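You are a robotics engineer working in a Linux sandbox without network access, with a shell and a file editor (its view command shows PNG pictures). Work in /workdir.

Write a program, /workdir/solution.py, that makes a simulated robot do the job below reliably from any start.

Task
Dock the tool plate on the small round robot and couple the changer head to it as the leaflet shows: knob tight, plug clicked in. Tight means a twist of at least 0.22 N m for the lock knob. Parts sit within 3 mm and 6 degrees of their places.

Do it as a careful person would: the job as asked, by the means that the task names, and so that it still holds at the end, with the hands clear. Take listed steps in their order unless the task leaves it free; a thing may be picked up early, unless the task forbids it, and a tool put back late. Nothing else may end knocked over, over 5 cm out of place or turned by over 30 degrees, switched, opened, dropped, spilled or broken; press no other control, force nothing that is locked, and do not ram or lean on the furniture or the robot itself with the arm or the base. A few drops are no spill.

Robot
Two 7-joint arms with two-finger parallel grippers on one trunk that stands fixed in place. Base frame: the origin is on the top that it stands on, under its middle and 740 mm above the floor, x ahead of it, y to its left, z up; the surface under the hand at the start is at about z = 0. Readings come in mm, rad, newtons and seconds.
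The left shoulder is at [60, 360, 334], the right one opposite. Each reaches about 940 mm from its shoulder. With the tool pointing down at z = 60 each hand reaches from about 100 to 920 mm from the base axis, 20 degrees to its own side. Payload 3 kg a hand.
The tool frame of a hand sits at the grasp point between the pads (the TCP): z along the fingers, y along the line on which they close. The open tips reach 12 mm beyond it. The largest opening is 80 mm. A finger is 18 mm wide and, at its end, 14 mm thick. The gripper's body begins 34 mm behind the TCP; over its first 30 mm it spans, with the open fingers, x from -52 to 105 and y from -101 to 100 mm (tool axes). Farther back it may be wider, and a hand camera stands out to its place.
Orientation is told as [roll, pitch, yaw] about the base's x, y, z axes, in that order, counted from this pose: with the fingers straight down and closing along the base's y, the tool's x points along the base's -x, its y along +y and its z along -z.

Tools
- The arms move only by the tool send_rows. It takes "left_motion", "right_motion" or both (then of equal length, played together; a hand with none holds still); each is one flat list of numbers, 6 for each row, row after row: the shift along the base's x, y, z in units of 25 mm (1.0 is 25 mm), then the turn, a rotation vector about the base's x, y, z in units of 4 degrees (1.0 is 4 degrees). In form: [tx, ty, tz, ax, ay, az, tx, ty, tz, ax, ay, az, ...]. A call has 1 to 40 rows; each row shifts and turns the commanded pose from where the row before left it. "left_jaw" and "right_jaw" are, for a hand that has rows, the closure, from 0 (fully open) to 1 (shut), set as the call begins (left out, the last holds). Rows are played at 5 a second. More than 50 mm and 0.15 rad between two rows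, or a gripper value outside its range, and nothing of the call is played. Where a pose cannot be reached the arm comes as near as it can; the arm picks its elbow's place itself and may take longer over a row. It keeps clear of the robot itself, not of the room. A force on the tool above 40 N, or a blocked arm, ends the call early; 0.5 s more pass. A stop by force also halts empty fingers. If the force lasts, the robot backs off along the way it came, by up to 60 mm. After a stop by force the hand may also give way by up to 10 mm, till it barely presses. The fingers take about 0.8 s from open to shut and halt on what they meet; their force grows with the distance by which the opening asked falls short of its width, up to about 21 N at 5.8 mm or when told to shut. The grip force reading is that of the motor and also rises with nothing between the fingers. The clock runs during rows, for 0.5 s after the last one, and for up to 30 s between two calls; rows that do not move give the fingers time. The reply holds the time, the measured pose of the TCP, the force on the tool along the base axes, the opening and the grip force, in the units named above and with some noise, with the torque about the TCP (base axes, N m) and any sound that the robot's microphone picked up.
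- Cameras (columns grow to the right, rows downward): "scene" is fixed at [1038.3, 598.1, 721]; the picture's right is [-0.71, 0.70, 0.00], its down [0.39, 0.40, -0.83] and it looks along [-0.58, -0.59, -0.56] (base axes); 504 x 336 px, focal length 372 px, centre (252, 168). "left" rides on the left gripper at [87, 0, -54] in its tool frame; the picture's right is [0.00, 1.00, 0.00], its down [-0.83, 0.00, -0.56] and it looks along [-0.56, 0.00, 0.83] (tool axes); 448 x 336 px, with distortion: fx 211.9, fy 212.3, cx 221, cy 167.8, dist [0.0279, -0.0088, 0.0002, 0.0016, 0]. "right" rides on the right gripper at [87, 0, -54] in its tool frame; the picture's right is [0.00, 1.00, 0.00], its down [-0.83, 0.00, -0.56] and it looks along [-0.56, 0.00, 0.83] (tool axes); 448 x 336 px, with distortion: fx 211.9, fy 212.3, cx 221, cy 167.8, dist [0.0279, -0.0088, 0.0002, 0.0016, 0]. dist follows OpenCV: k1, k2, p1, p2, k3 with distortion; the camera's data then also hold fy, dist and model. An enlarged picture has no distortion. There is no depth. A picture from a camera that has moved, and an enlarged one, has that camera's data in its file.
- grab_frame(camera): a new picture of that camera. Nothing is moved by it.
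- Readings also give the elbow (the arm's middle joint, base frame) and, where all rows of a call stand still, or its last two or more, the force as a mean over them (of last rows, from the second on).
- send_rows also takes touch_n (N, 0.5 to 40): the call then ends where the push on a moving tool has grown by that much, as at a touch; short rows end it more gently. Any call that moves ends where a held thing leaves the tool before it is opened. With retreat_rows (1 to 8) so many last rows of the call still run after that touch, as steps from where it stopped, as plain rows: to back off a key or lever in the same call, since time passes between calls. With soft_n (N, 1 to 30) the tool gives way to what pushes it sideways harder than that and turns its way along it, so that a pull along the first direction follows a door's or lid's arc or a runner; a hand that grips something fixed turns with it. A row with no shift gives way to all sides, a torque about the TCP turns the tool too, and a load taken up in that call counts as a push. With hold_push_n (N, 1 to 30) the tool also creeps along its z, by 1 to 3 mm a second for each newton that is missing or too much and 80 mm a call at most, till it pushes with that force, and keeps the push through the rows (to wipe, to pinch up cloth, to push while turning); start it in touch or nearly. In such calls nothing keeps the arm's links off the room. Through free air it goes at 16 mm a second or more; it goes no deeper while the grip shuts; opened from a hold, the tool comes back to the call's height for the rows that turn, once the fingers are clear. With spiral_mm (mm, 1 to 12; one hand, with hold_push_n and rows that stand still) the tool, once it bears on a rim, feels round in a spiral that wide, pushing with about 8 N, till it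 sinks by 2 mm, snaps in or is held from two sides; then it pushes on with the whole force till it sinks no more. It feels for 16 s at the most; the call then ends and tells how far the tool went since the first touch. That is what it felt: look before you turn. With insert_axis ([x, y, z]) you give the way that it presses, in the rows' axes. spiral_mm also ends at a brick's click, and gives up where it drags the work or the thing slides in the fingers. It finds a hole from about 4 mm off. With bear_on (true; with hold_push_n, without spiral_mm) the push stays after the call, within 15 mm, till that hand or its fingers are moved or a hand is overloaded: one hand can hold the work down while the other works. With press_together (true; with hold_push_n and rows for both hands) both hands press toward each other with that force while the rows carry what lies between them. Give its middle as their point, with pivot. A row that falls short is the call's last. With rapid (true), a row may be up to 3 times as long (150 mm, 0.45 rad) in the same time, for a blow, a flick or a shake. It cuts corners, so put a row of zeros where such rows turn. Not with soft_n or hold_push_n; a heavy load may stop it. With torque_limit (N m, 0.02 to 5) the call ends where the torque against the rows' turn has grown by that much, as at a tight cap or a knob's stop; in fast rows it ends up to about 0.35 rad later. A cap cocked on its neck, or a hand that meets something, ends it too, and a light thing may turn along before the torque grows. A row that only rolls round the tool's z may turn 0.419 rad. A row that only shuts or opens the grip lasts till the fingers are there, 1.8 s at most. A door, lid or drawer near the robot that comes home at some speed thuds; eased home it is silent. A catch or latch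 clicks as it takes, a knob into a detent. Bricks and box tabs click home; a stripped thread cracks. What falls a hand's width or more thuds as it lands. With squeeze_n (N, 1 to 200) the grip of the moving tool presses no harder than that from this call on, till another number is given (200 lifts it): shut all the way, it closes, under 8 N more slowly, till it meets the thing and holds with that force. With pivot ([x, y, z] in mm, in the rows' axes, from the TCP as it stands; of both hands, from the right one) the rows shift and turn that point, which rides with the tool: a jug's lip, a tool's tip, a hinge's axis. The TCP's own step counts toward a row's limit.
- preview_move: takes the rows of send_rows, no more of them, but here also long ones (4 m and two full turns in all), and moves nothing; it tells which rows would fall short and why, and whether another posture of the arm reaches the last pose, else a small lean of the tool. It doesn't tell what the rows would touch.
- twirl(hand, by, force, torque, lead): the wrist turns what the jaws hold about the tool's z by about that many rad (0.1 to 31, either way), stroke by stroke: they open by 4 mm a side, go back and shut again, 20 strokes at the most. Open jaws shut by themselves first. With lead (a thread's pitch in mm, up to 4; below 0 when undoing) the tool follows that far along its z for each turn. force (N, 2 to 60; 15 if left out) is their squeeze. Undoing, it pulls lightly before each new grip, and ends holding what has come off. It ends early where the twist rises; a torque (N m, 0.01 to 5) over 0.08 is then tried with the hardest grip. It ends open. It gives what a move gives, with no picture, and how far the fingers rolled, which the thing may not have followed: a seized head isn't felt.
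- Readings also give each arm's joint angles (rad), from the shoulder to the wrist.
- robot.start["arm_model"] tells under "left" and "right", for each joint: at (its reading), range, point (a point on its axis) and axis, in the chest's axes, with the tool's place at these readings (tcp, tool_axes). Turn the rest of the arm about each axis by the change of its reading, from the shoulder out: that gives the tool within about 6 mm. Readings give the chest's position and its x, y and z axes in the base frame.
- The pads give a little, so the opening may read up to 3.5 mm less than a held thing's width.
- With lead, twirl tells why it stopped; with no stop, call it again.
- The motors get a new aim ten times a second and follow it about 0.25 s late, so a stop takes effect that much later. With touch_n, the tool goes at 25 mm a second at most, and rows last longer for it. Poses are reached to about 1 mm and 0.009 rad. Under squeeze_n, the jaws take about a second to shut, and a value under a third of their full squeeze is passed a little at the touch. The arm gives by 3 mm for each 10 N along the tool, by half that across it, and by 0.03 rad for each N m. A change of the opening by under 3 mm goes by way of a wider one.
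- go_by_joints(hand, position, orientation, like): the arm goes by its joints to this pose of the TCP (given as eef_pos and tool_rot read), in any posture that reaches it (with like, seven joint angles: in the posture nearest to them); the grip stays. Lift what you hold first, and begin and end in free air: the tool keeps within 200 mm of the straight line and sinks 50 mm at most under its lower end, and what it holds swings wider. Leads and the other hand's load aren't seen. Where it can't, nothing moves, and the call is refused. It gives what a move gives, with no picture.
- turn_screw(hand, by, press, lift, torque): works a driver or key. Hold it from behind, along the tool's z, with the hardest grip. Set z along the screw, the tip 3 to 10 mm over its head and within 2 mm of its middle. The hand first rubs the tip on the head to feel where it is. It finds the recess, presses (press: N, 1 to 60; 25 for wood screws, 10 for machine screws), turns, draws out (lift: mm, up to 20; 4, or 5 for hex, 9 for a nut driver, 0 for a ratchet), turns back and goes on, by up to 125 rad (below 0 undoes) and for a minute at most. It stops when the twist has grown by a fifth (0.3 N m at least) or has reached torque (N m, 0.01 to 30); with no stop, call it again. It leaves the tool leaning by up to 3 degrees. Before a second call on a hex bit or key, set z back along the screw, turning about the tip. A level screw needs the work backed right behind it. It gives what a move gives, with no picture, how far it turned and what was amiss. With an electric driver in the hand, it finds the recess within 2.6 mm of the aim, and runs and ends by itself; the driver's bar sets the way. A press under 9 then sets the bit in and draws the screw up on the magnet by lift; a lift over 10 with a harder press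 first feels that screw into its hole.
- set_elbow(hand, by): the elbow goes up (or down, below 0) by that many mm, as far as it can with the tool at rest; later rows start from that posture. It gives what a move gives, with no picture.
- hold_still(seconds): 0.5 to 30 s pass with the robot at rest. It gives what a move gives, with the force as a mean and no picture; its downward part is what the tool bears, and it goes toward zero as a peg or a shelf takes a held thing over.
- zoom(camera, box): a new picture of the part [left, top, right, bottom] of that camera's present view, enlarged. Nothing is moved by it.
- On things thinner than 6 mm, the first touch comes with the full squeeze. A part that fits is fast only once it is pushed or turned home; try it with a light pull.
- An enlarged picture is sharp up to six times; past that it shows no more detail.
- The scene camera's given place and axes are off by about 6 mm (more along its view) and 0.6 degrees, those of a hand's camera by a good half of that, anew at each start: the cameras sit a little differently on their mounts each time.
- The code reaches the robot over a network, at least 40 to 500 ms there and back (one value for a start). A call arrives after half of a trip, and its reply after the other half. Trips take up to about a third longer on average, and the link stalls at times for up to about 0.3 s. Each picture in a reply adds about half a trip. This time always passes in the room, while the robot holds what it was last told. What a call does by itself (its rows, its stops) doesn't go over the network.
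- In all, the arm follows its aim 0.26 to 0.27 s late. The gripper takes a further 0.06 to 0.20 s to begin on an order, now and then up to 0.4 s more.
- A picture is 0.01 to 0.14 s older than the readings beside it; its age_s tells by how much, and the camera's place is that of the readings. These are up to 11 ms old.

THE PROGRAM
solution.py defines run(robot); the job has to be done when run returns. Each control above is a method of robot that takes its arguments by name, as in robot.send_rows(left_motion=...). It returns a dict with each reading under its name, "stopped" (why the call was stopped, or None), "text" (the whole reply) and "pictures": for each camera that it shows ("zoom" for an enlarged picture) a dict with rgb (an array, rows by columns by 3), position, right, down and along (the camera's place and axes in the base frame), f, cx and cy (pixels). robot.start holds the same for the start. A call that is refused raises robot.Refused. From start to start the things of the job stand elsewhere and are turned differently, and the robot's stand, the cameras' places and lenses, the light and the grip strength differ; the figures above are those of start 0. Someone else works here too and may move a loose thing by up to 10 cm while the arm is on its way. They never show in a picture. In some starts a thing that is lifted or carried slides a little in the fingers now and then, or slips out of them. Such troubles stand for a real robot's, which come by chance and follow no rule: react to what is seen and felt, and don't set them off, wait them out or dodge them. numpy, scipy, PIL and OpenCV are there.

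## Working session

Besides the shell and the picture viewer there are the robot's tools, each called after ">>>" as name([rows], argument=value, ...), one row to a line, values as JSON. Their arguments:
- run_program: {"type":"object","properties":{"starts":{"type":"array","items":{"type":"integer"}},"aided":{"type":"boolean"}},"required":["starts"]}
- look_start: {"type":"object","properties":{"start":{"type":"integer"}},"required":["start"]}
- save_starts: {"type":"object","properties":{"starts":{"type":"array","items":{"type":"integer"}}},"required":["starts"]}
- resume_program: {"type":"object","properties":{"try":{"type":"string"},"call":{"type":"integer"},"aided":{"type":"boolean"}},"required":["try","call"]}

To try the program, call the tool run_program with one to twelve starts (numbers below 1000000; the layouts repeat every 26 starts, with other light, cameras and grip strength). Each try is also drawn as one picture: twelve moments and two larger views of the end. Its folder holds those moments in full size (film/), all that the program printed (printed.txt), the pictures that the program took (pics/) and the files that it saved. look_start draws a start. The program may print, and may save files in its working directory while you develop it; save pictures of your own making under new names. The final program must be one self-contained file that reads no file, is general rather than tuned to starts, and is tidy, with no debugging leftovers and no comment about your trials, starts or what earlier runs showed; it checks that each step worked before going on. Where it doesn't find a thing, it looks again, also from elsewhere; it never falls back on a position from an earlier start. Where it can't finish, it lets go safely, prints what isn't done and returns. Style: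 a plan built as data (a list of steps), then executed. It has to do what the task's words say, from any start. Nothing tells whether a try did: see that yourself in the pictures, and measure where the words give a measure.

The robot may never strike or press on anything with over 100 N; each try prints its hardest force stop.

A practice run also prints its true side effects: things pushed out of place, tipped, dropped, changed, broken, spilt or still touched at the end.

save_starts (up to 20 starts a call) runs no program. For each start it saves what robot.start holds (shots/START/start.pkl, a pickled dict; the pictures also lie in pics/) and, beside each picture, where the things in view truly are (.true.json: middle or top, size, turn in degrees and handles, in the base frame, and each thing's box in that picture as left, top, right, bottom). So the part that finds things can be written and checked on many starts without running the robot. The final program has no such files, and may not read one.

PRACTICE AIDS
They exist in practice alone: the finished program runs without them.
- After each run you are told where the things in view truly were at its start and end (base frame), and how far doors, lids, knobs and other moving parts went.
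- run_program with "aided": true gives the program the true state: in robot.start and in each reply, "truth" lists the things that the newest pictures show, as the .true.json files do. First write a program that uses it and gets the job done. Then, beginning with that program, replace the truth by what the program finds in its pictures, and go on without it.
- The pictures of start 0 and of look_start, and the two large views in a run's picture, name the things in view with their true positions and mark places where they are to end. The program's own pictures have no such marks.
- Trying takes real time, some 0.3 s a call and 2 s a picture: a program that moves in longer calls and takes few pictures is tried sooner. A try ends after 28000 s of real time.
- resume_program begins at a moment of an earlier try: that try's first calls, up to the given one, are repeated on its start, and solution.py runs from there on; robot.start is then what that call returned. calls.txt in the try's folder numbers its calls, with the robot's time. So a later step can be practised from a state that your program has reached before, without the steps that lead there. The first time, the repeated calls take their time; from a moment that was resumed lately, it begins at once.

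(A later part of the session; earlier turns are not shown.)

```bash
cd /workdir && cat src/5_plan.py
```

```text
# ------------------------------------------------------------------------------------ planning

@dataclass(frozen=True)
class Grip:
    """A way to hold a part: its width there, and how far above its foot the fingertips end.

    A rough grip closes on a lying part at some skew. It serves only to move the part to where there is more room.
    """
    width: float
    tips: float
    any_yaw: bool = True
    cost: float = 0
    rough: bool = False
    skew: float = 0

    @property
    def opening(self):
        return self.width + 20


GRIPS = {
    "blue post": [Grip(20, 16), Grip(10, 38.5, cost=25)],
    "orange post": [Grip(20, 16), Grip(7, 38.5, cost=25)],
    "plate": [Grip(8, 24), Grip(54, 9.5, any_yaw=False, cost=15)],
    "pin": [Grip(12, 15.5)],
    "head": [Grip(54, 4, any_yaw=False)],
    "knob": [Grip(35, 3)],
    "plug": [Grip(18, 15)],
}
YAWS = np.arange(0, 360, 15)
PITCH_TIERS = ((0,), (15, -15, 25, -25), (5, -5, 10, -10, 30, -30, 36, -36, 43, 50))
FINGER_TIP = np.array([9, 0, 12])
HOVER = 55
DETOUR = 90
OVERHANG = 15
ARM_GAPS = (35, 0)


@dataclass(order=True)
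class Choice:
    """A hand state for an arm, with what goes with it."""
    cost: float
    arm: Arm = field(compare=False)
    state: np.ndarray = field(compare=False)
    grip: Grip = field(default=None, compare=False)
    direct: bool = field(default=True, compare=False)
    shift: np.ndarray = field(default=None, compare=False)
    slack: np.ndarray = field(default=None, compare=False)


def ranked(costs, arm, states, **details):
    return sorted(Choice(cost, arm, state, **details) for cost, state in zip(costs, states) if np.isfinite(cost))


def raised(states, height):
    return np.asarray(states, float) + [0, 0, height, 0, 0]


def in_hand(part, tool):
    """The part as it lies in the tool's frame. A round part is spun about its axis to face the fingers."""
    held = inverse(tool) @ part.pose
    if part.name in ROUND_PARTS:
        across = unit(np.cross((0, 1, 0) if abs(held[1, 2]) < 0.98 else UP, held[:3, 2]))
        held[:3, :2] = np.c_[across, np.cross(held[:3, 2], across)]
    return part.at(held)


def lean(held):
    """The angle between a held part's axis and the hand's."""
    return angle_between(held.pose[:3, 2], -UP)


def grips_on(part):
    if upright(part):
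        return GRIPS[part.name]
    rough = [Grip(np.ptp(part.shape.corners @ pose(roll=skew)[:3, 1]), part.shape.middle[2], rough=True, skew=skew,
                  cost=DETOUR + 20) for skew in range(-75, 91, 15)]
    return GRIPS[part.name][:1] + rough


def grasp_states(part, grip, pitches):
    """Hand states from which the fingers close on a part, and nothing else of the hand touches it."""
    axis = part.pose[:3, 2]
    if grip.any_yaw and upright(part):
        yaws = YAWS
    else:
        yaws = heading(axis if grip.any_yaw else part.pose[:3, 0]) + grip.skew + np.array([0, 180])
    states = np.array([[0, 0, 0, yaw, pitch] for yaw in yaws for pitch in pitches], float)
    turns = tool_poses(states)[:, :3, :3]
    along, down = (np.abs(vector @ turns) @ FINGER_TIP for vector in (axis, UP))
    states[:, :3] = part.middle if grip.rough else moved(part.pose, (grip.tips + along)[:, None] * UP)
    states[:, 2] = np.maximum(states[:, 2], part.skin[:, 2].min() + down + 2)
    gaps = hand_shape(round(grip.opening)).distance((part.skin - states[:, None, :3]) @ turns).min(1)
    if not grip.rough:
        return states[(gaps > 2) & (-turns[:, :, 2] @ axis > -0.02)]
    aside = direction(yaws[0]) * min(np.ptp(part.skin @ direction(yaws[0])) / 2 - 4, 11)
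    return np.vstack([states[gaps > 2] + np.r_[side * aside, 0, 0] for side in (0, 1, -1)])


class World:
    """What stands where, and which hand states and paths keep clear of it."""

    def __init__(self, arms):
        self.arms, self.things, self.failures = arms, {}, []
        self.fixtures = [Thing("mast", pose())] + [Thing("arm base", pose(arm.shoulder * (1, 1, 0))) for arm in arms]
        self.table = self.known_free = np.zeros((0, 2))
        self.note_free(np.vstack([arm.silhouette() for arm in arms] + [thing.skin for thing in self.fixtures]))

    def others(self, *skip):
        return [thing for key, thing in self.things.items() if key not in skip] + self.fixtures

    def skins(self, *skip):
        return np.vstack([thing.skin for thing in self.others(*skip)])

    def note_free(self, points):
        """No wall stands between points that lie inside the room."""
        self.known_free = hull_of(self.known_free, points[:, :2])

    def beyond(self, points, *areas):
        """How far points lie outside the outline of some areas."""
        sides = ConvexHull(np.vstack(areas)).equations
        return (points[..., :2] @ sides[:, :2].T + sides[:, 2]).max(-1)

    def overhang(self, balls):
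        """How far postures reach past the table's edge, where a wall may stand."""
        return np.maximum((self.beyond(balls, self.table, self.known_free) + BALL_RADII).max(1), 0)

    @staticmethod
    def link_gaps(arm, balls, points):
        """For each posture, how far the forearm stays from points other than those of its own base."""
        foreign = KDTree(points[length(points[:, :2] - arm.shoulder[:2]) > 190], balanced_tree=False)
        return (foreign.query(balls[:, FOREARM], distance_upper_bound=130)[0] - BALL_RADII[FOREARM]).min(1)

    def rate(self, arm, states, opening, skip=(), held=None, margin=2.5, most_overhang=np.inf):
        """A cost for each hand state: infinite if out of reach or closer to something than the margin."""
        joints, reached = arm.solve(states)
        slack = np.minimum(joints - arm.limits[:, 0], arm.limits[:, 1] - joints) - [0, 0, 0, 0.04, 0, 0, 0.06]
        slack = np.c_[slack, joints[:, 3] - 0.5]
        balls, tools, hand = arm.balls(joints), tool_poses(states), hand_shape(round(opening))
        overhang = self.overhang(balls)
        other_shoulder = (length(balls - arm.shoulder * (1, -1, 1)) - BALL_RADII).min(1)
        cost = 30 * np.maximum(0.35 - slack, 0).sum(1) + 0.4 * overhang + 0.004 * np.maximum(190 - other_shoulder, 0) ** 2
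        cost[~reached | (slack.min(1) < 0.03) | (overhang > most_overhang)] = np.inf
        points = self.skins(*skip)
        link_gaps, margins = self.link_gaps(arm, balls, points), np.broadcast_to(margin, len(states))
        for i in np.flatnonzero(np.isfinite(cost)):
            back, tool = inverse(tools[i]), tools[i]
            near = moved(back, points[length(points - moved(tool, (0, 0, -60))) < 175])
            gap = min(hand.distance(near).min(initial=50), link_gaps[i],
                      (hand.distance(moved(back, balls[i, UPPER_ARM])) - BALL_RADII[UPPER_ARM]).min())
            if held is not None:
                gap = min(gap, held.distance(near).min(initial=50), moved(tool, held.skin)[:, 2].min())
            floor = moved(tool, hand.corners)[:, 2].min()
            cost[i] += np.inf if gap < margins[i] or floor < 1.2 else 0.03 * max(25 - gap, 0) ** 2
        return cost

    def rate_descent(self, arm, states, opening, skip=(), margin=2.5):
        """As rate, for states that are entered from straight above. Those like one that failed cost more."""
        cost = self.rate(arm, states, opening, skip, margin=margin)
        usable = np.isfinite(cost)
        if usable.any():
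            cost[usable] += 0.5 * self.rate(arm, raised(states[usable], HOVER), opening, skip)
        for failure in self.failures:
            alike = (np.abs(states - failure.state) < (20, 20, 20, 35, 8)).all(1)
            cost += 50 * alike * (failure.arm is arm)
        return cost

    def effort(self, arm, states, active):
        """A small cost for the way to these states, for waking the other arm, and for crowding it."""
        change, crossing = states - arm.state, np.maximum(-np.sign(arm.shoulder[1]) * states[:, 1], 0)
        return 0.004 * length(change[:, :3]) + 0.012 * np.abs(change[:, 3]) + 8 * (arm is not active) + 0.07 * crossing

    def hidden_share(self, points, state, skip=()):
        """The share of some points that other things hide from the camera."""
        eye = (tool_poses(state)[0] @ CAMERA_IN_TOOL)[:3, 3]
        return np.any([thing.hides(points, eye) for thing in self.others(*skip)], axis=0).mean()

    def placings(self, arm, key, held, grip, seat, margin=2.5):
        """Ways to put a held part at a pose, the cheapest first."""
        tools = [seat @ pose(yaw=yaw) @ inverse(held.pose) for yaw in (YAWS if held.name in ROUND_PARTS else [0])]
        states = [state_of(tool) for tool in tools if abs(tool[2, 1]) < 0.15 and tool[2, 2] < -0.3]
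        if not states:
            return []
        states = arm.unwound(states)
        off_centre = np.abs(states[:, 3] - arm.azimuth(states) - arm.roll_sign * np.degrees(arm.limits[6].mean()))
        return ranked(self.rate_descent(arm, states, grip.width + 12, [key], margin) + 0.015 * off_centre, arm, states)

    def grasps(self, key, seat, active, most_lean=90):
        """Ways to grip a part, counting what it then costs to seat it or to set it down in between."""
        part, choices, endings = self.things[key], [], {}
        spots = part.skin[::len(part.skin) // 20 + 1]
        for pitches in PITCH_TIERS:
            for grip, arm in itertools.product(grips_on(part), self.arms):
                states = arm.unwound(grasp_states(part, grip, pitches))
                if not len(states) or (choices and min(choices).cost < grip.cost + 15):
                    continue
                cost = self.rate_descent(arm, states, grip.opening, [key]) + grip.cost
                cost += self.effort(arm, states, active) + 0.45 * np.abs(states[:, 4]) * upright(part)
                if grip.rough:
                    cost += 0.5 * length(states[:, :2] - part.middle[:2])
                    choices += ranked(cost, arm, states, grip=grip, direct=False)[:3]
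                    continue
                for choice in ranked(cost, arm, states, grip=grip)[:12]:
                    held = in_hand(part, tool_poses(choice.state)[0])
                    kind = (arm.side, grip, *(held.pose[:3, :3].round(1).ravel() + 0.0))
                    if kind not in endings:
                        placings = self.placings(arm, key, held, grip, seat) if lean(held) < most_lean else []
                        endings[kind] = placings[0].cost if placings else np.inf
                    choice.direct = endings[kind] < DETOUR
                    choice.cost += 0.1 * lean(held) + min(endings[kind], DETOUR)
                    choice.cost += sum(20 * self.hidden_share(spots, raised(choice.state, z), [key]) for z in (0, HOVER))
                    choices.append(choice)
            if choices and min(choices).cost < 30:
                break
        return sorted(choices)

    def free_places(self, key):
        """Poses on the open table at which a part could be set down: standing before lying, the roomiest first."""
        part, centre = self.things[key], self.things["round robot"].pose[:3, 3]
        places = np.array([centre * (1, 1, 0) + radius * direction(yaw) for radius in (230, 290, 350) for yaw in YAWS])
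        room = np.minimum(KDTree(self.skins(key)[:, :2]).query(places[:, :2])[0], -self.beyond(places, self.table))
        awkward = np.min([np.abs(length(places - arm.shoulder * (1, 1, 0)) - 520) for arm in self.arms], axis=0)
        order = np.argsort(0.05 * length(places - part.pose[:3, 3]) + 0.1 * awkward - np.minimum(room, 130))
        places = [places[i] for i in order if room[i] > part.shape.radius + 25][:8]
        rests = [rest_poses(part.name, False)[::10], [] if upright(part) else rest_poses(part.name, True)[::5]]
        return [pose(place) @ rest for group in rests for place in places for rest in group]

    def with_thing(self, key, thing):
        """A copy of the world in which one thing stands elsewhere."""
        world = copy.copy(self)
        world.things = {**self.things, key: thing}
        return world

    def pushes(self, key, seat, active):
        """Ways to slide a flat part, with shut fingers, to where it can be gripped."""
        part, points, choices = self.things[key], self.skins(key), []
        for forward in np.array([(0, 1, 0), (0, -1, 0), (-1, 0, 0)]) @ part.pose[:3, :3].T:
            ends = []
            for distance in (35, 55, 80, 110, 140):
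                there = part.at(pose(distance * forward) @ part.pose)
                if there.distance(points).min() < min(12, part.distance(points).min() - 2) or not self.bears(there):
                    break
                grasps = self.with_thing(key, there).grasps(key, seat, active)
                ends += [(grasp.cost + 0.1 * distance, distance) for grasp in grasps[:1]]
            behind = part.middle + ((part.skin - part.middle) @ forward).min() * forward
            for arm, gap in itertools.product(self.arms if ends else (), (17, 23, 30)):
                states = arm.unwound([[*(behind - gap * forward), heading(forward) + yaw, pitch]
                                      for yaw in (0, 90, 180, 270) for pitch in range(-28, 50, 7)])
                states[:, 2] = part.skin[:, 2].min() + np.abs(tool_poses(states)[:, 2, :3]) @ FINGER_TIP + 3
                cost = self.rate_descent(arm, states, 0) + self.effort(arm, states, active) + 0.2 * np.abs(states[:, 4])
                states, cost = states[np.isfinite(cost)], cost[np.isfinite(cost)]
                for end_cost, distance in sorted(ends)[:3] if len(states) else ():
                    shift = (distance + gap - 14) * forward
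                    way_cost = np.max([self.rate_descent(arm, states + np.r_[share * shift, 0, 0], 0, [key])
                                       for share in (0.33, 0.67, 1)], axis=0)
                    choices += ranked(cost + way_cost + end_cost, arm, states, shift=shift, slack=(gap - 12) * forward)
        return sorted(choices)

    def bears(self, thing):
        """Whether a thing is well inside the edge of the table, or of the round robot if it is up there."""
        if thing.skin[:, 2].min() > 50:
            return length((thing.skin - self.things["round robot"].middle)[:, :2]).max() < 105
        return self.beyond(thing.skin, self.table).max() < -30

    def viewpoints(self, arms, active, target, distance, skip=(), yaws=YAWS[::2], pitches=(0, -15, 20)):
        """Hand states from which the camera sees a point unhindered, above and beside the fingers."""
        choices, spots = [], target + circle(25, 8, 6)
        for arm in arms:
            states = np.array([[0, 0, 0, yaw, pitch] for yaw in yaws for pitch in pitches], float)
            cameras = tool_poses(states) @ CAMERA_IN_TOOL
            states[:, :3] = target - distance * cameras[:, :3, :3] @ unit(np.array([0, -0.25, 1])) - cameras[:, :3, 3]
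            states = arm.unwound(states)
            cost = self.rate(arm, states, 80, margin=20, most_overhang=OVERHANG)
            for choice in ranked(cost + self.effort(arm, states, active) + 0.15 * np.abs(states[:, 4]), arm, states):
                choice.cost += 60 * self.hidden_share(spots, choice.state, skip)
                choices.append(choice)
        return sorted(choices)

    def routes(self, arm, goal, opening, skip=(), held=None):
        """Clear paths to a state, one state for each row. Tight or winding ones only if there are no others."""
        start, goal, found = arm.commanded, np.array(goal, float), []
        most_overhang = self.overhang(arm.postures([start, goal])).max() + OVERHANG

        def costs(states, margin=9):
            from_ends = np.minimum(length(states[:, :2] - start[:2]), length(states[:, :2] - goal[:2]))
            return self.rate(arm, states, opening, skip, held, np.minimum(1 + from_ends / 3, margin), most_overhang)

        for paths, margin in ((self.plain_paths(arm, start, goal), 22), (self.plain_paths(arm, start, goal), 9),
                              (self.winding_paths(start, goal, costs), 9)):
            for path in paths:
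                states = spaced(path, 35 if held or margin < 22 else 45)[1:]
                cost = costs(states, margin)
                if np.isfinite(cost).all():
                    found.append((cost.max() + 0.3 * len(states), states))
                    if cost.max() < max(cost[0], cost[-1]) + 4 or len(found) > 5:
                        break
            if found:
                break
        return [states for _, states in sorted(found, key=lambda pair: pair[0])]

    def plain_paths(self, arm, start, goal):
        """Straight there, or up, across and down."""
        yield [start, goal]
        for height, eased in itertools.product((max(start[2], goal[2]), 170, 240, 320, 410), (False, True)):
            if height >= max(start[2], goal[2]) - (60 if height > 400 else 0):
                ends = [self.eased(arm, state) if eased else state.copy() for state in (start, goal)]
                ends[0][2] = ends[1][2] = height
                yield [start, *ends, goal]
                yield [start, *self.arc(arm, *ends), goal]

    @staticmethod
    def winding_paths(start, goal, costs):
        """The shortest clear path through a web of states picked at random, if there is one."""
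        chance = np.random.default_rng(0)
        scatter = chance.normal(size=(900, 5)) * chance.uniform(0.2, 1.5, (900, 1)) * (90, 90, 130, 40, 15)
        scatter[:, 2] = np.abs(scatter[:, 2])
        nodes = np.vstack([start, goal, start + chance.uniform(-0.4, 1.4, (900, 1)).clip(0, 1) * (goal - start) + scatter])
        cost = np.r_[0, 0, costs(nodes[2:])]
        nodes, cost = nodes[np.isfinite(cost)], cost[np.isfinite(cost)]
        links = length((nodes[:, None] - nodes) / (35, 35, 35, 12, 7)) ** 1.3 * (20 + cost[:, None] + cost)
        for _ in range(40):
            before, chain = dijkstra(links, indices=1, return_predecessors=True)[1], [0]
            while before[chain[-1]] >= 0:
                chain.append(before[chain[-1]])
            if chain[-1] != 1:
                return
            legs = [spaced(nodes[[a, b]], 35)[1:] for a, b in zip(chain, chain[1:])]
            blocked = np.repeat(np.arange(len(legs)), [len(leg) for leg in legs])[np.isinf(costs(np.vstack(legs)))]
            if not len(blocked):
                yield nodes[chain]
                return
            for leg in blocked:
                links[chain[leg], chain[leg + 1]] = links[chain[leg + 1], chain[leg]] = 0

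    def rows_on_course(self, arm, states):
        """How many rows of a path the arm can play before its elbow strays toward a thing or a possible wall."""
        planned, actual, points = arm.postures(states), arm.balls(arm.track(states)), self.skins()
        astray = self.overhang(actual) > np.maximum(self.overhang(planned) + 5, OVERHANG)
        astray |= self.link_gaps(arm, actual, points) < np.minimum(self.link_gaps(arm, planned, points) - 5, 15)
        return np.r_[astray, True].argmax()

    @staticmethod
    def eased(arm, state):
        """A state in the same direction from the shoulder, at a comfortable reach."""
        reach = np.clip(length(state[:2] - arm.shoulder[:2]), 390, 660)
        return np.r_[(arm.shoulder + reach * direction(arm.azimuth(state)))[:2], state[2:4], 0]

    @staticmethod
    def arc(arm, start, end):
        """States from one to another, swinging round the shoulder."""
        polar = [np.r_[length(state[:2] - arm.shoulder[:2]), arm.azimuth(state), state[2:]] for state in (start, end)]
        return [np.r_[(arm.shoulder + each[0] * direction(each[1]))[:2], each[2:]] for each in np.linspace(*polar, 5)]

    @staticmethod
    def gap_between(first_balls, second_balls):
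        """For each posture of the first arm, its least distance from any posture of the second."""
        gaps = length(first_balls[:, None, :, None] - second_balls[None, :, None])
        return (gaps - BALL_RADII[:, None] - BALL_RADII).min((1, 2, 3))

    def parkings(self, arm, needed, wanted, least_gap):
        """States in which an idle arm leaves room for postures that the other one needs, and may want later."""
        states = np.array([[*(arm.shoulder + reach * direction(azimuth))[:2], z, azimuth + twist, 0]
                           for reach in (290, 380, 480, 580) for azimuth in range(-90, 91, 10) for z in (330, 470)
                           for twist in (0, 90, -90)])
        balls = arm.postures(states)
        gap = self.gap_between(balls, needed)
        states, balls, gap = (values[gap > least_gap] for values in (states, balls, gap))
        if not len(states):
            return []
        cost = self.rate(arm, states, arm.opening, margin=25, most_overhang=OVERHANG) + self.effort(arm, states, arm)
        cost += 0.15 * np.maximum(130 - gap, 0) + 0.5 * np.maximum(40 - gap, 0)
        cost += 0.15 * np.maximum(130 - self.gap_between(balls, wanted), 0)
        return ranked(cost, arm, states)
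```

```bash
cd /workdir && sed -n 1,300p src/6_job.py
```

```text
# ----------------------------------------------------------------------------------------- job

@dataclass(frozen=True)
class Step:
    """Bring a part to its seat on a base.

    `seat` is where its foot ends up, `depth` how far it sinks to get there, and `proud` how far
    above the seat it comes to rest before it is screwed or pressed home.
    """
    action: str
    part: str
    base: str
    seat: tuple
    depth: float
    proud: float = 0


PLAN = [
    Step("set_in", "blue post", "round robot", (-38, 0, 88), 12),
    Step("set_in", "orange post", "round robot", (38, 0, 88), 12),
    Step("set_in", "plate", "round robot", (0, 0, 124), 13),
    Step("set_in", "pin 1", "plate", (*PIN_HOLES[0], 4), 12),
    Step("set_in", "pin 2", "plate", (*PIN_HOLES[1], 4), 12),
    Step("set_in", "head", "plate", (0, 0, 16), 38),
    Step("screw_on", "knob", "head", (0, 0, 26), 12, proud=8),
    Step("click_in", "plug", "head", (64, 0, 16), 10, proud=4),
]
SEARCH_ORDER = ("holder", "plate", "head", "knob", "plug", "blue post", "orange post", "pin 1", "pin 2")
ATTEMPTS = 12
SURE = 0.5
THREAD_PITCH = 1.25
TIGHTENING_TWIST = 0.35


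def kind_of(key):
    return key.rstrip(" 12")


class Job:
    """Carries out the plan, checking each step by touch and by eye."""

    def __init__(self, robot):
        readings = dict(robot.start)
        self.arms = [Arm(robot, side, readings) for side in ("left", "right")]
        self.scene = Camera(robot, "scene")
        self.world = World(self.arms)
        self.things = self.world.things
        self.held = self.held_key = self.grip = None
        self.last_seen, self.mirages, self.on_thread = {}, [], False

    # Getting about.

    def travel(self, arm, goal, opening=None, onward=None):
        """Take a clear path to a state, from which another can be reached. False if there is none."""
        held = self.held if arm is self.arm else None
        for states in self.world.routes(arm, goal, opening or arm.opening, [self.held_key], held)[:2]:
            whole = states if onward is None else np.vstack([states, spaced([goal, onward], 30)[1:]])
            if self.make_room(arm, whole) and arm.can_play(whole):
                self.arm = arm
                self.follow(arm, states, opening)
                if length(arm.state[:3] - goal[:3]) > 10:
                    raise Trouble("the arm fell short of its goal")
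                return True
        return False

    def follow(self, arm, states, opening=None):
        """Play a path. Near the table's edge, lift the elbow before it strays and feel the way."""
        while len(states):
            count = self.world.rows_on_course(arm, states)
            if count < min(3, len(states)):
                arm.lift_elbow()
                count = max(self.world.rows_on_course(arm, states), 2)
            risky = self.world.overhang(arm.postures(states[:count])) > 2 * OVERHANG
            count = np.r_[risky != risky[0], True].argmax()
            self.checked(arm.play(states[:count], opening, **({"touch_n": 10} if risky[0] else {})))
            states = states[count:]
        self.world.note_free(arm.silhouette(OVERHANG + 5))

    def visit(self, viewpoints):
        """Go to the best viewpoint that can be got to. False if there is none."""
        return any(self.travel(choice.arm, choice.state, 80) for choice in viewpoints[:6])

    def approach(self, choices, height, opening=None):
        """Go to some height above the best choice that can be got to, and return that choice."""
        for choice in choices[:8]:
            if self.travel(choice.arm, raised(choice.state, height), choice.grip.opening if choice.grip else opening,
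                           choice.state):
                return choice
            self.world.failures.append(choice)
        return None

    def other(self, arm):
        return self.arms[arm is self.arms[0]]

    def make_room(self, arm, states):
        """See that the other arm is clear of these states and, if it can be, of the way on to the work."""
        over_work = arm.unwound([[*self.centre[:2], 220, yaw, 0] for yaw in (0, 90, 180, 270)])
        onward = np.linspace(np.r_[states[-1, :2], 240, states[-1, 3:]], over_work[0], 5)
        idle, needed, wanted = self.other(arm), arm.balls(arm.track(states)), arm.postures([*onward, *over_work])
        gap, later_gap = (self.world.gap_between(idle.balls(idle.joints), balls)[0] for balls in (needed, wanted))
        return any(min(gap, later_gap) > least or self.park(idle, needed, wanted, least) or gap > least for least in ARM_GAPS)

    def park(self, arm, needed, wanted, least_gap):
        """Take an empty hand out of the way of some postures of the other arm. False if there is no way out."""
        standing = self.other(arm).balls(self.other(arm).joints)
        passing_gap = min(least_gap, self.world.gap_between(arm.balls(arm.joints), standing)[0] - 15)
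        for choice in self.world.parkings(arm, needed, wanted, least_gap)[:6]:
            for route in self.world.routes(arm, choice.state, arm.opening, [self.held_key]):
                if self.world.gap_between(arm.postures(route), standing).min() > passing_gap and arm.can_play(route):
                    self.follow(arm, route)
                    if self.world.gap_between(arm.balls(arm.joints), needed)[0] < ARM_GAPS[0]:
                        arm.lift_elbow()
                    return True
        return False

    def holds(self):
        return abs(self.arm.opening - self.grip.width) < 4.5

    def checked(self, reply):
        if self.held and not self.holds():
            raise Trouble(f"the {self.held_key} has left the fingers")
        if reply["stopped"]:
            raise Trouble(reply["stopped"])

    def rise(self):
        self.checked(self.arm.shift(HOVER * UP, 20))

    # Looking.

    def prepare(self):
        """Find the round robot, survey the table round it, and tune both hand cameras on its rings."""
        self.things.clear()
        overviews = [self.scene.take(), *(arm.look() for arm in self.arms)]
        self.things["round robot"] = find_drum(overviews[0])
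        self.world.note_free(overviews[0].eye[None])
        for view in overviews:
            self.note_table(view)
        self.arm = min(self.arms, key=lambda arm: abs(length(self.centre - arm.shoulder * (1, 1, 0)) - 500))
        views = [view for azimuth in self.compass(4) for view in self.survey(azimuth)]
        self.note_leaflet(overviews + views)
        for arm in (self.arm, self.other(self.arm)):
            self.calibrate(arm)
        self.note_leaflet(overviews[1:] + views, self.things.get("leaflet"))
        for key in SEARCH_ORDER:
            self.things.update({key: part for part in self.sightings(key, views)[:1] if part.score > SURE})

    @property
    def centre(self):
        return self.things["round robot"].pose[:3, 3] * (1, 1, 0)

    def compass(self, count):
        """Directions all round, in an order that the wrist can follow without unwinding."""
        azimuths = [self.arm.unwound([*self.centre, 360 * i / count, 0])[3] for i in range(count)]
        return sorted(azimuths, key=lambda yaw: yaw * np.sign(np.mean(azimuths) - self.arm.state[3] + 1e-6))

    def panorama(self, viewpoints):
        """Two pictures side by side from the best of some viewpoints."""
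        if not self.visit(viewpoints):
            return []
        views = [self.arm.look_at_pixel((column, 0), 1.75) for column in (0, self.arm.camera.size[0])]
        for view in views:
            self.note_table(view)
        return views

    def survey(self, azimuth, radius=270, distance=480):
        """Pictures of the table, looking outward from the round robot."""
        return self.panorama(self.world.viewpoints(self.arms, self.arm, self.centre + radius * direction(azimuth), distance,
                                                   yaws=azimuth + np.array([0, -20, 20]), pitches=(0, 12, -12)))

    def note_table(self, view):
        """Widen the known table by what a picture shows of it, less the doubt that grows with distance."""
        for border in table_region(view):
            points = view.at_height(border[::4, 0], 0)
            doubt = 5 + 0.012 * length(points - view.eye) ** 2 / view.eye[2]
            points += doubt[:, None] * unit(self.centre - points)
            self.world.table = hull_of(self.world.table, points[doubt < 60, :2])

    def note_leaflet(self, views, known=None):
        others = self.world.others("leaflet")
        leaflet = known or find_leaflet(views, self.centre, others)
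        if leaflet:
            self.things["leaflet"] = refine(leaflet, views, [10, 10, 0, 0, 0, 3], others, reaches=(6, 3))

    def calibrate(self, arm):
        """Look at the rings from several sides to learn how the camera sits on the hand."""
        known, top = self.things["round robot"], self.centre + 100 * UP
        for distance in (300, 380, 250):
            if self.visit(self.world.viewpoints([arm], arm, top, distance, ["round robot"])):
                views = [arm.look(top, 150)]
                found = find_rings(self.centre, views[0])
                if found:
                    break
        else:
            raise Trouble("the round robot's rings are not to be seen")
        top = moved(found.pose, 100 * UP)
        for azimuth, distance, pitch in zip(self.compass(4), (150, 210, 150, 210), (0, 20, 20, 0)):
            if self.visit(self.world.viewpoints([arm], arm, top, distance, yaws=azimuth + np.array([0, -25, 25]),
                                                pitches=(pitch, pitch - 15))):
                views.append(arm.look(top, 65))
        found = tune_camera(found, views)
        if found.score < SURE:
            raise Trouble("the camera could not be tuned on the rings")
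        if known.name == "drum":
            self.things["round robot"] = found
        else:
            arm.set_bias(known.pose[:3, 3] - found.pose[:3, 3])

    def sightings(self, key, views, may_lie=False, guess=None):
        """Where these pictures may show a part, the likeliest first. Places where a grip found nothing count less."""
        others = self.world.others(key)
        found = [thing for view in views for thing in search(kind_of(key), view, others, may_lie)]
        found += [judged(guess, view, others) for view in views if guess]
        for thing in found:
            thing.score -= 0.15 * sum(length(thing.middle - place) < 15 for place in self.mirages)
        return best_first(found)

    def forget(self, key):
        if key in self.things:
            self.last_seen[key] = self.things.pop(key).middle

    def outlooks(self, key):
        """Pictures from more and more places: where the part was last seen, then all round."""
        if key in self.last_seen:
            for distance, yaws in ((320, YAWS[::2]), (400, self.arm.state[3] + np.array([120, 150, 180, 210, 240]))):
                yield self.panorama(self.world.viewpoints(self.arms, self.arm, self.last_seen[key] * (1, 1, 0), distance,
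                                                          ["round robot"], yaws))
        for count, radius, distance in ((4, 200, 480), (7, 170, 340), (7, 430, 400)):
            for azimuth in self.compass(count):
                if self.world.beyond(self.centre + radius * direction(azimuth), self.world.table) < 0:
                    yield self.survey(azimuth, radius, distance)

    def guesses(self, step):
        """Where a missing part may be: in its seat if it was lost there, else where pictures suggest."""
        seat = self.seat_of(step) @ pose(step.proud * UP)
        if step.part in self.last_seen and length((self.last_seen[step.part] - seat[:3, 3])[:2]) < 15:
            yield Thing(kind_of(step.part), seat)
        tried = []
        for views in self.outlooks(step.part):
            for guess in self.sightings(step.part, views, may_lie=True):
                if guess.score > 0.33 and all(length(guess.middle - place) > 20 for place in tried):
                    tried.append(guess.middle)
                    yield guess

    def inspect(self, key, guess):
        """Take a close look at where a part may be, and note how it rests there. False if it is not there."""
        world = self.world.with_thing(key, guess)
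        if not self.visit(world.viewpoints(self.arms, self.arm, guess.middle, 200, [key])):
            return False
        view = self.arm.look(guess.middle, min(guess.shape.radius, 70) + 30)
        found = [part for part in self.sightings(key, [view], True, guess) if part.score > SURE]
        self.things.update({key: part for part in found[:1]})
        return bool(found)

    def find(self, step):
        """Make sure that a part's place is known."""
        if step.part not in self.things and not any(self.inspect(step.part, guess) for guess in self.guesses(step)):
            self.mirages.clear()
            raise DeadEnd(f"the {step.part} is not to be seen")

    def look_again(self, key):
        """Measure a loose part from close by, unless it is hidden. One that has gone is forgotten."""
        part, others = self.things[key], self.world.others(key)
        view = self.arm.look(part.middle, min(part.shape.radius, 70) + 22)
        if visible_share(part, view, others) > 0.3:
            part = self.things[key] = judged(slide(part, view, 14, others), view, others)
            if part.score < 0.45:
                self.forget(key)
                raise Trouble(f"the {key} is not where it was")
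        return part

    def look_in_hand(self):
        """Measure how the held part lies in the fingers. Returns the picture."""
        tool = self.arm.tool
        part = self.held.at(tool @ self.held.pose)
        view = self.arm.look(part.middle, min(part.shape.radius, 40) + 18)
        part = fit_in_hand(part, view, tool)
        if part.score < 0.25:
            raise Trouble(f"the {self.held_key} cannot be made out in the fingers")
        self.held = in_hand(part, tool)
        return view

    # Picking up and setting down.

    def seat_of(self, step):
        return self.things[step.base].pose @ pose(step.seat)

    def grasps(self, step, world):
        """A part that is to be screwed on has to be in line with the hand."""
        return world.grasps(step.part, self.seat_of(step), self.arm, 3 if step.action == "screw_on" else 90)

    def fetch(self, step):
        """Get the part into a grip from which it can be seated."""
        for turn in range(6):
            self.find(step)
            choices = self.grasps(step, self.world)
            choice = self.approach(choices, HOVER)
            if choice:
                self.pick(step.part, choice)
                if choice.direct:
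```

```bash
cd /workdir && sed -n 300,600p src/6_job.py
```

```text
                if choice.direct:
                    return
                self.set_down(step)
            elif not choices or turn > 1:
                self.push_clear(step)
        raise Trouble(f"no good grip on the {step.part}")

    def pick(self, key, choice):
        arm, planned = self.arm, self.things[key]

        def grasp_on(part):
            state = state_of(part.pose @ inverse(planned.pose) @ tool_poses(choice.state)[0])
            return np.r_[state[:3], choice.state[3] + wrapped(state[3] - choice.state[3]), choice.state[4]]

        state = grasp_on(self.look_again(key))
        self.world.failures.append(choice)
        if not np.isfinite(self.world.rate(arm, state[None], choice.grip.opening, [key], margin=1.2)[0]):
            raise Trouble(f"the {key} stands too close to something for this grip")
        arm.settle(raised(state, HOVER - 8), 1.2)
        self.checked(arm.glide(state, 5, touch_n=6))
        part = self.look_again(key)
        state = grasp_on(part)
        if length(state[:2] - arm.state[:2]) > 7:
            raise Trouble(f"the {key} has moved")
        arm.settle(state, 0.7)
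        arm.set_opening(0)
        grip = replace(choice.grip, width=max(arm.opening, 8)) if choice.grip.rough else choice.grip
        if abs(arm.opening - grip.width) > 4:
            arm.set_opening(grip.opening)
            self.mirages.append(part.middle)
            self.forget(key)
            raise Trouble(f"the fingers did not close on the {key}")
        self.world.failures.pop()
        self.held, self.held_key, self.grip = in_hand(part, arm.tool), key, grip
        self.held.pose[1, 3] -= moved(self.held.pose, grip.tips * UP)[1]
        self.rise()

    def bring(self, seat, height):
        """Carry the held part to that height above a pose. Returns the hand state for the pose itself, if any."""
        choice = self.approach(self.world.placings(self.arm, self.held_key, self.held, self.grip, seat, 0.3), height)
        return choice.state if choice else None

    def state_for(self, seat, like):
        """The hand state, near a given one, that puts the held part at a pose."""
        held, tool = self.held.pose, tool_poses(like)[0]
        seat = tool @ in_hand(self.held.at(seat), tool).pose
        state = state_of(seat @ inverse(held))
        state[3] = like[3] + wrapped(state[3] - like[3])
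        state[:3] += seat[:3, 3] - (tool_poses(state)[0] @ held)[:3, 3]
        return state

    def foot_height(self):
        return (self.arm.tool @ self.held.pose)[2, 3]

    def let_go(self, at=None):
        self.things[self.held_key] = self.held.at(self.arm.tool @ self.held.pose if at is None else at)
        self.held = self.held_key = None
        self.arm.set_opening(min(self.grip.width + 12, 80))
        self.rise()

    def put_at(self, place):
        """Set the held part down on the table at a pose. False if that cannot be reached."""
        state = self.bring(place, 30)
        if state is None:
            return False
        key = self.held_key
        if not self.grip.rough:
            self.look_in_hand()
            state = self.state_for(place, state)
        self.checked(self.arm.glide(raised(state, 8), 10))
        self.arm.glide(raised(state, -4), 1.5, touch_n=3)
        self.let_go(place)
        if self.grip.rough:
            self.forget(key)
        return True

    def set_down(self, step):
        """Put the held part on a free spot of the table, where it can be gripped better."""
        key, fallbacks = self.held_key, []
        for place in self.world.free_places(key):
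            if self.world.placings(self.arm, key, self.held, self.grip, place, 0.3):
                later = self.grasps(step, self.world.with_thing(key, self.held.at(place)))
                if later and later[0].direct and self.put_at(place):
                    return
                fallbacks += [place] * bool(later)
        if not any(self.put_at(place) for place in fallbacks[:6]):
            raise DeadEnd(f"no place to set the {key} down")

    def push_clear(self, step):
        """Slide a part that has no room round it for the hand."""
        key, part = step.part, self.things[step.part]
        flat = upright(part) and part.shape.size[2] < part.shape.size[0]
        choice = self.approach(self.world.pushes(key, self.seat_of(step), self.arm), HOVER, 0.1) if flat else None
        if choice is None:
            self.mirages.append(part.middle)
            self.forget(key)
            raise Trouble(f"the {key} is out of reach")
        self.world.failures.append(choice)
        self.checked(self.arm.glide(choice.state, 5, touch_n=6))
        self.arm.shift(choice.shift, 4, touch_n=15)
        self.things[key] = part.at(pose((self.arm.state[:3] - choice.state[:3] - choice.slack) * (1, 1, 0)) @ part.pose)
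        self.arm.shift(-4 * unit(choice.shift), 4)
        self.rise()
        if not self.inspect(key, self.things[key]):
            self.forget(key)

    # Seating.

    def line_up(self, step):
        """Bring the part just above its seat. Returns the hand state that would seat it."""
        if not self.held:
            self.fetch(step)
        state = self.bring(self.seat_of(step), step.depth + 22)
        if state is None:
            self.set_down(step)
            raise Trouble(f"the {step.part} has to be gripped anew")
        self.checked(self.arm.glide(raised(state, step.depth + 11), 8, touch_n=5))
        view = self.look_in_hand()
        self.adjust(step.base, view, [self.held.at(self.arm.tool @ self.held.pose)])
        state = self.state_for(self.seat_of(step), state)
        self.checked(self.arm.glide(raised(state, step.depth + 4), 8, touch_n=5))
        self.arm.settle(raised(state, step.depth + 4))
        return state

    def adjust(self, key, view, hiding=()):
        """Correct a seated thing's place by a picture, if that shows it well."""
        others = [*self.world.others(key, self.held_key), *hiding]
        thing = self.things[key]
        if len(outline(thing, view, others)[0]) > 45:
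            found = refine(thing, [view], [0.7, 0.7, 0, 0, 0, 0.4], others, reaches=(5, 3, 2))
            if found.score > SURE:
                self.things[key] = found

    def lower(self, step, state, force):
        """Lower the part till it comes to rest, feeling for the hole if need be."""
        level = self.seat_of(step)[2, 3] + step.proud
        self.arm.shift((state[2] + step.proud - 4 - self.arm.state[2]) * UP, 2, touch_n=force)
        if self.foot_height() > level + 1.6:
            self.arm.play([self.arm.commanded] * 3, hold_push_n=12, spiral_mm=3, insert_axis=[0, 0, -1])
        if not self.holds():
            raise Trouble(f"the {step.part} has left the fingers")
        if self.foot_height() > level + 1.6:
            raise Trouble(f"the {step.part} stops {self.foot_height() - level:.0f} mm short")

    def set_in(self, step):
        state = self.line_up(step)
        self.lower(step, state, 8)
        self.arm.settle(np.r_[state[:2], self.arm.state[2] + 0.5, state[3:]], 0.6)
        self.let_go()
        self.confirm(step)

    def screw_on(self, step):
        """Start the knob on the stud and turn it till the twist is reached with the knob down on the head."""
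        if not self.on_thread:
            self.lower(step, self.line_up(step), 4)
            self.things[step.part], self.held, self.held_key = self.held.at(self.seat_of(step)), None, None
            self.on_thread = True
        else:
            self.return_to_knob(step)
        arm, axis, tight = self.arm, self.seat_of(step)[:3, 3] + (GRIPS["knob"][0].tips + FINGER_TIP[2]) * UP, False
        for _ in range(5):
            reply = arm.call("twirl", hand=arm.side, by=25, lead=THREAD_PITCH, torque=TIGHTENING_TWIST)
            arm.trust_readings(1.0)
            tight = "rose to the torque" in (reply["stopped"] or "")
            if reply["stopped"]:
                break
            arm.settle(np.r_[axis[:2], max(arm.state[2], axis[2]), arm.state[3], 0], 0.8)
        excess = self.feel_top(self.things[step.part])
        if not tight or abs(excess) > 1.8:
            self.on_thread = -3 < excess < step.proud - 2.5
            if not self.on_thread:
                self.forget(step.part)
            raise Trouble(f"the knob is not tight; its top is {excess:.1f} mm above its place")

    def return_to_knob(self, step):
        choices = [choice for choice in self.grasps(step, self.world) if choice.state[4] == 0]
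        choice = self.approach(choices, HOVER)
        if choice is None:
            raise Trouble("the knob is out of reach")
        self.checked(self.arm.glide(raised(choice.state, 3), 5, touch_n=6))

    def feel_top(self, part):
        """How much higher than expected shut fingers find a part's top."""
        arm, top = self.arm, part.skin[:, 2].max()
        state = np.r_[part.middle[:2], top + FINGER_TIP[2], arm.state[3], 0]
        self.checked(arm.glide(raised(state, 18), 10))
        arm.set_opening(8)
        arm.glide(raised(state, -5), 1.5, touch_n=3)
        excess = arm.state[2] - state[2]
        self.rise()
        return excess

    def click_in(self, step):
        """Press the plug home, a little harder each time, till it is heard to click or stands a light pull."""
        state, arm = self.line_up(step), self.arm
        self.lower(step, state, 6)
        for force in (15, 22, 30):
            reply = arm.glide(raised(state, -force / 3), 1, touch_n=force)
            heard = any(sound in reply["text"] for sound in ("snap", "click"))
            if heard:
                break
        arm.glide(np.r_[state[:2], max(arm.state[2], state[2] - 0.5), state[3:]], 2)
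        if not heard:
            if not arm.shift(5 * UP, 0.5, touch_n=2.5)["stopped"]:
                raise Trouble("the plug did not click in")
            arm.glide(state, 1, touch_n=6)
        self.let_go()
        self.confirm(step)

    def confirm(self, step):
        """See that a part sits in its seat, looking from elsewhere too before doubting it."""
        key, seat = step.part, self.seat_of(step)
        part, others = Thing(kind_of(key), seat), self.world.others(key)
        for yaw in (None, 90, -90):
            if yaw is not None:
                self.visit(self.world.viewpoints([self.arm], self.arm, part.middle, 190, [key],
                                                 self.arm.state[3] + yaw + np.array([0, -30, 30, 180])))
            view = self.arm.look(part.middle, min(part.shape.radius, 60) + 15)
            slack = [1.5, 1.5, 0, 0, 0, 0 if part.name in ROUND_PARTS else 1.5]
            found = max((judged(guess, view, others, slack) for guess in (part, slide(part, view, 2, others))), key=by_score)
            if found.score > 0.36 and length(found.pose[:2, 3] - seat[:2, 3]) < 3:
                self.things[key] = found
                return
        self.forget(key)
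        raise Trouble(f"the {key} does not sit in its place")

    # The whole job.

    def recover(self):
        """After trouble: note a part that has left the fingers, and get the hand up and clear."""
        arm = self.arm
        if self.held and not self.holds():
            self.things[self.held_key] = self.held.at(arm.tool @ self.held.pose)
            self.forget(self.held_key)
            self.held = self.held_key = None
        cramped = not np.isfinite(self.world.rate(arm, arm.state[None], arm.opening, [self.held_key], self.held, 20)[0])
        if cramped or arm.state[2] < 65:
            arm.shift(HOVER * UP, 10, touch_n=15)

    def attempt(self, label, action, *arguments, tries=ATTEMPTS):
        """Do something, recovering from trouble and trying again. False if it never works."""
        self.world.failures.clear()
        spent = 0
        while spent < tries:
            try:
                if spent:
                    self.recover()
                action(*arguments)
                return True
            except Trouble as trouble:
                print(f"{label}: {trouble}")
                spent += trouble.weight
        return False

    def stand_back(self):
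        """Put down whatever is still held, and take both hands away from the work."""
        self.recover()
        if self.held and not any(self.put_at(place) for place in self.world.free_places(self.held_key)[:12]):
            self.arm.shift(-self.arm.state[2] * UP, 5, touch_n=4)
            self.let_go()
        other = self.other(self.arm)
        if "round robot" in self.things and not self.park(self.arm, *[other.balls(other.joints)] * 2, ARM_GAPS[0]):
            self.rise()


def run(robot):
    job, remaining = Job(robot), list(PLAN)
    try:
        if job.attempt("survey", job.prepare, tries=3):
            while remaining and job.attempt(remaining[0].part, getattr(job, remaining[0].action), remaining[0]):
                print(f"{remaining.pop(0).part}: done")
    finally:
        job.attempt("hands clear", job.stand_back, tries=2)
        print("Not done: " + ", ".join(step.part for step in remaining) if remaining else "The job is done.")
```

```bash
cd /workdir && cat dev/a38.py; echo -----; cat dev/a39.py; echo -----; cat dev/handlib.py; echo -----; cat dev/wrap.py; echo ----; cat dev/ed.py; cat build.sh; cat tr.sh
```

```text
exec(open('/workdir/dev/handlib.py').read())
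from collections import defaultdict
old=fit_in_hand
def new(part, view, tool):
    spin, coarse, fits = 0 if part.name in ROUND_PARTS else 1.5, view.halved(), []
    for swing in (0, -8, 8, -16, 16, -25, 25):
        swung = tool @ pose(pitch=swing) @ inverse(tool) @ part.pose
        guesses = best_first(slide(part.at(pose(-sunk * UP) @ swung), coarse, 4) for sunk in range(0, 17, 4 if swing else 2))
        for guess in guesses[:1] if swing else [part, *guesses[:4]]:
            fit = refine(guess, [view], [1.5, 0.5, 0.4 if guess is part else 1.5, 0.4, 4 if swing else 1, spin], axes=tool, reaches=(6, 4, 2))
            drift = moved(fit.pose @ inverse(part.pose), tool[:3, 3]) - tool[:3, 3]
            doubt = 0.06 * ramp(abs(drift[2]), 0.5, 2) + 0.012 * length(drift[:2]) + 0.02 * abs(drift @ tool[:3, 1])
            doubt += 0.008 * angle_between(fit.pose[:3, 2], part.pose[:3, 2]) + 0.05 * max(drift[2] - 1, 0)
            fits.append((fit.score - doubt, fit))
    return max(fits, key=lambda pair: pair[0])[1]
rng=np.random.default_rng(1); R=defaultdict(list); half=int(sys.argv[1])
for n,d in enumerate(HD):
    if n%2!=half or not d['first'] or d['truth']['tilt']>1 or (d['name']!='pin' and n%6>1): continue
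    p=Thing(d['name'],d['pose']); tool=d['V']['tool']
    if not upright(p): continue
    for kind in ('asis','slid','swung'):
        q=p
        if kind!='asis' and abs(true_mid(d)-mid(p))[2]>2: continue
        if kind=='slid': q=p.at(pose(rng.uniform(2,12)*UP)@p.pose)
        if kind=='swung':
            if n%4>1: continue
            q=p.at(tool@pose(pitch=rng.choice([-1,1])*rng.uniform(6,20))@inverse(tool)@p.pose)
        for nm,f,op in (('old',old,None),('new',new,max(d['V']['opening'],13) if d['name']=='pin' else None)):
            t0=time.time(); r=f(q,hview(d,op),tool); foot=r.pose[:3,3]-(true_mid(d)-(mid(r)-r.pose[:3,3])[2]*UP if d['name']!='head' else true_mid(d)-(mid(r)-r.pose[:3,3]))
            R[(d['name'] if d['name'] in('pin','knob','plug') else 'post' if 'post' in d['name'] else 'flat',kind,nm)].append((length(foot[:2]),abs(foot[2]),r.score,time.time()-t0))
pickle.dump(dict(R),open('/tmp/R%d.pkl'%half,'wb'))
-----
import pickle,numpy as np
A,B=[pickle.load(open('/tmp/R%d.pkl'%i,'rb')) for i in (0,1)]
for k in sorted({k[:2] for k in list(A)+list(B)}):
    s=''
    for nm in ('old','new'):
        v=np.array(A.get(k+(nm,),[])+B.get(k+(nm,),[]))
        if len(v): s+=' | %s n%d xy50 %.1f xy>2.5: %d  z>1.6: %d min s%.2f %.1fs'%(nm,len(v),np.median(v[:,0]),(v[:,0]>2.5).sum(),(v[:,1]>1.6).sum(),v[:,2].min(),v[:,3].mean())
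    print('%-5s %-5s'%k,s)
-----
exec(open('/workdir/dev/core.py').read())
HD=pickle.load(open('/workdir/dev/hand.pkl','rb'))
class C: pass
def hview(d,opening=None):
    c=C(); V=d['V']; c.mount=V['mount']; c.bias=V['bias']; c.tint=d['tint']
    return View(V['pic'],c,Thing('hand',V['tool'],hand_shape(round(opening or V['opening']),False)))
def case(run,i): return [d for d in HD if d['run']==run and d['i']==i][0]
def true_mid(d): return np.array(d['truth']['centre'],float)+d['V']['bias']
def mid(t): return moved(t.pose,(-2,0,13)) if t.name=='head' else t.middle
-----

# ======================= DEV WRAPPER
import pickle, time, traceback
LOG=dict(views=[],snaps=[],moves=[]); T0=time.time(); LOGF=open('dev.txt','w'); CUR={}
def dprint(*a):
    t=CUR['job'].arms[0].readings['time_s'] if 'job' in CUR else 0
    print('%6.1f'%t,*a,file=LOGF,flush=True)
class Spy:
    def __init__(s,r): s._r=r; s.start=r.start; s.Refused=r.Refused; s.truth=r.start.get('truth')
    def __getattr__(s,n):
        f=getattr(s._r,n)
        def g(**k):
            r=f(**k)
            if n=='zoom':
                j=CUR['job']; h=k['camera']; a=[a for a in j.arms if a.side==h]
                LOG['views'].append(dict(cam=h,pic=r['pictures']['zoom'],truth=r.get('truth'),tag='/'.join(STACK[-3:]),tool=a[0].tool if a else None,opening=a[0].opening if a else None,mount=a[0].camera.mount.copy() if a else np.zeros(6),bias=a[0].camera.bias.copy() if a else np.zeros(3),things={k:(t.name,t.pose.copy()) for k,t in j.things.items()},held=(j.held_key,j.held.pose.copy()) if j.held else None))
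                dprint('      pic',len(LOG['views'])-1,h)
            elif n=='preview_move':
                if 'fall short' in r['text']: dprint('      preview:',r['text'][:230].replace('\n',' '))
            else:
                h='left' if ('left_motion' in k or k.get('hand')=='left') else 'right'
                LOG['moves'].append((n,h,k,{a:b for a,b in r.items() if a not in ('pictures','truth')}))
                extra=[l for l in r['text'].split('\n') if not l.startswith(('left_','right_','chest','time_s','stopped','left joints','right joints'))]
                dprint('     ',n[:5],h[0],len(k.get(h+'_motion',[]))//6,{a:(round(b,2) if isinstance(b,float) else b) for a,b in k.items() if 'motion' not in a},r[h+'_eef_pos'],np.degrees(r[h+'_tool_rot']).round(1).tolist(),'F',r[h+'_force'],'w',r[h+'_gripper_width'],'q',np.round(r[h+'_joint angles'],1).tolist() if n!='send_rows' or len(k.get(h+'_motion',[]))>60 else '','TOUCH' if 'changed by as much' in (r['stopped'] or '') else (r['stopped'] or '').replace('stopped in ','')[:130],str(extra)[:300] if extra else '')
            return r
        return g
STACK=[]
def brief(x):
    if isinstance(x,Thing): return '%s@%s y%.1f t%.1f s%.2f'%(x.name,x.pose[:3,3].round(1).tolist(),heading(x.pose[:2,0]),angle_between(x.pose[:3,2],UP),x.score)
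    if isinstance(x,Step): return x.part
    if isinstance(x,Arm): return x.side
    if isinstance(x,Choice): return '%s c%.0f %s w%s d%s'%(x.arm.side,x.cost,x.state.round().tolist(),x.grip and x.grip.width,x.direct)
    if isinstance(x,(str,int,float)): return x
    return ''
def traced(name):
    f=getattr(Job,name)
    def g(self,*a,**k):
        CUR['job']=self; STACK.append(name); dprint(' '*len(STACK)+name,*[brief(x) for x in a]); c0=time.process_time()
        rd=self.arms[0].readings
        LOG['snaps'].append(dict(name=name,t=rd['time_s'],args=[brief(x) for x in a],readings={k:v for k,v in rd.items() if k not in ('pictures','truth','arm_model','text')},things={k:(t.name,t.pose.copy()) for k,t in self.things.items()},held=(self.held_key,self.held.pose.copy(),dict(self.grip.__dict__)) if self.held else None,table=self.world.table,free=self.world.known_free,arm=self.arm.side,cams={x.side:(x.camera.mount.copy(),x.camera.bias.copy()) for x in self.arms}))
        try:
            r=f(self,*a,**k); note=''
            if name=='look_in_hand': note='%s lean %.1f'%(brief(self.held),lean(self.held))
            if name=='calibrate': note='%s mount %s bias %s'%(brief(self.things['round robot']),a[0].camera.mount.round(2),a[0].camera.bias.round(2))
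            if name=='look_again': note=brief(r)
            if name=='adjust': note=brief(self.things[a[0]])
            if name=='confirm': note='%s seat %s'%(brief(self.things[a[0].part]),self.seat_of(a[0])[:3,3].round(1))
            if name=='lower': note='foot %.1f seat %.1f'%(self.foot_height(),self.seat_of(a[0])[2,3])
            if name=='prepare': note='; '.join(brief(self.things[k]) if k in self.things else k+' MISSING' for k in SEARCH_ORDER)
            if name=='inspect': note=brief(self.things[a[0]]) if r else 'NOT THERE'
            if name=='feel_top': note='%.2f'%r
            if name=='approach': note=brief(r) if r else 'NONE of %d'%len(a[0])
            if name=='note_leaflet': note=brief(self.things.get('leaflet'))
            if note or time.process_time()-c0>3: dprint(' '*len(STACK)+'=>',name,note,'cpu %.1f'%(time.process_time()-c0))
            return r
        except Trouble as t:
            dprint(' '*len(STACK)+'TROUBLE',name,t); raise
        finally: STACK.pop()
    setattr(Job,name,g)
for n in 'prepare survey note_leaflet calibrate inspect approach feel_top stand_back park find look_again look_in_hand fetch pick set_down push_clear line_up adjust lower set_in screw_on click_in confirm recover let_go carry_out'.split(): 
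    if hasattr(Job,n): traced(n)
_run=run
def run(robot):
    try: _run(Spy(robot))
    except Exception: dprint(traceback.format_exc()); print(traceback.format_exc()[-200:])
    finally:
        LOG['start']=robot.start; pickle.dump(LOG,open('log.pkl','wb')); print('real %.0f s cpu %.0f s from %s'%(time.time()-T0,time.process_time(),time.strftime('%H:%M:%S',time.gmtime(T0))))
----
def sub(f,a,b,n=1):
    f='/workdir/src/'+{'1':'1_geometry','2':'2_shapes','3':'3_vision','4':'4_arm','5':'5_plan','6':'6_job'}[f]+'.py' if len(f)==1 else f
    s=open(f).read(); assert s.count(a)>=1,(f,a); assert n==0 or s.count(a)==1,('many',f,a); open(f,'w').write(s.replace(a,b))

def between(f,a,b,new):
    f='/workdir/src/'+{'1':'1_geometry','2':'2_shapes','3':'3_vision','4':'4_arm','5':'5_plan','6':'6_job'}[f]+'.py'
    s=open(f).read(); assert s.count(a)==1,(a,s.count(a)); i=s.index(a); k=s.index(b,i) if b else len(s); open(f,'w').write(s[:i]+new+s[k:])
#!/bin/bash
cd /workdir; cat src/*.py > main.py
if [ "$1" = final ]; then cp main.py solution.py; else cat main.py dev/wrap.py $1 > solution.py; fi
python3 -c "exec(open('main.py').read())" && wc -l main.py
#!/bin/bash
# usage: tr.sh run_start [from] [to]
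awk -v a=${2:-0} -v b=${3:-99999} '/Traceback/{exit} $1+0>=a && $1+0<=b' runs/$1/dev.txt | sed -E "s/send_ //; s/ \{\}//; s/(left|right)_jaw/jaw/; s/'//g; s/ +/ /g; s/ q *$//" | cut -c1-${W:-200}
```

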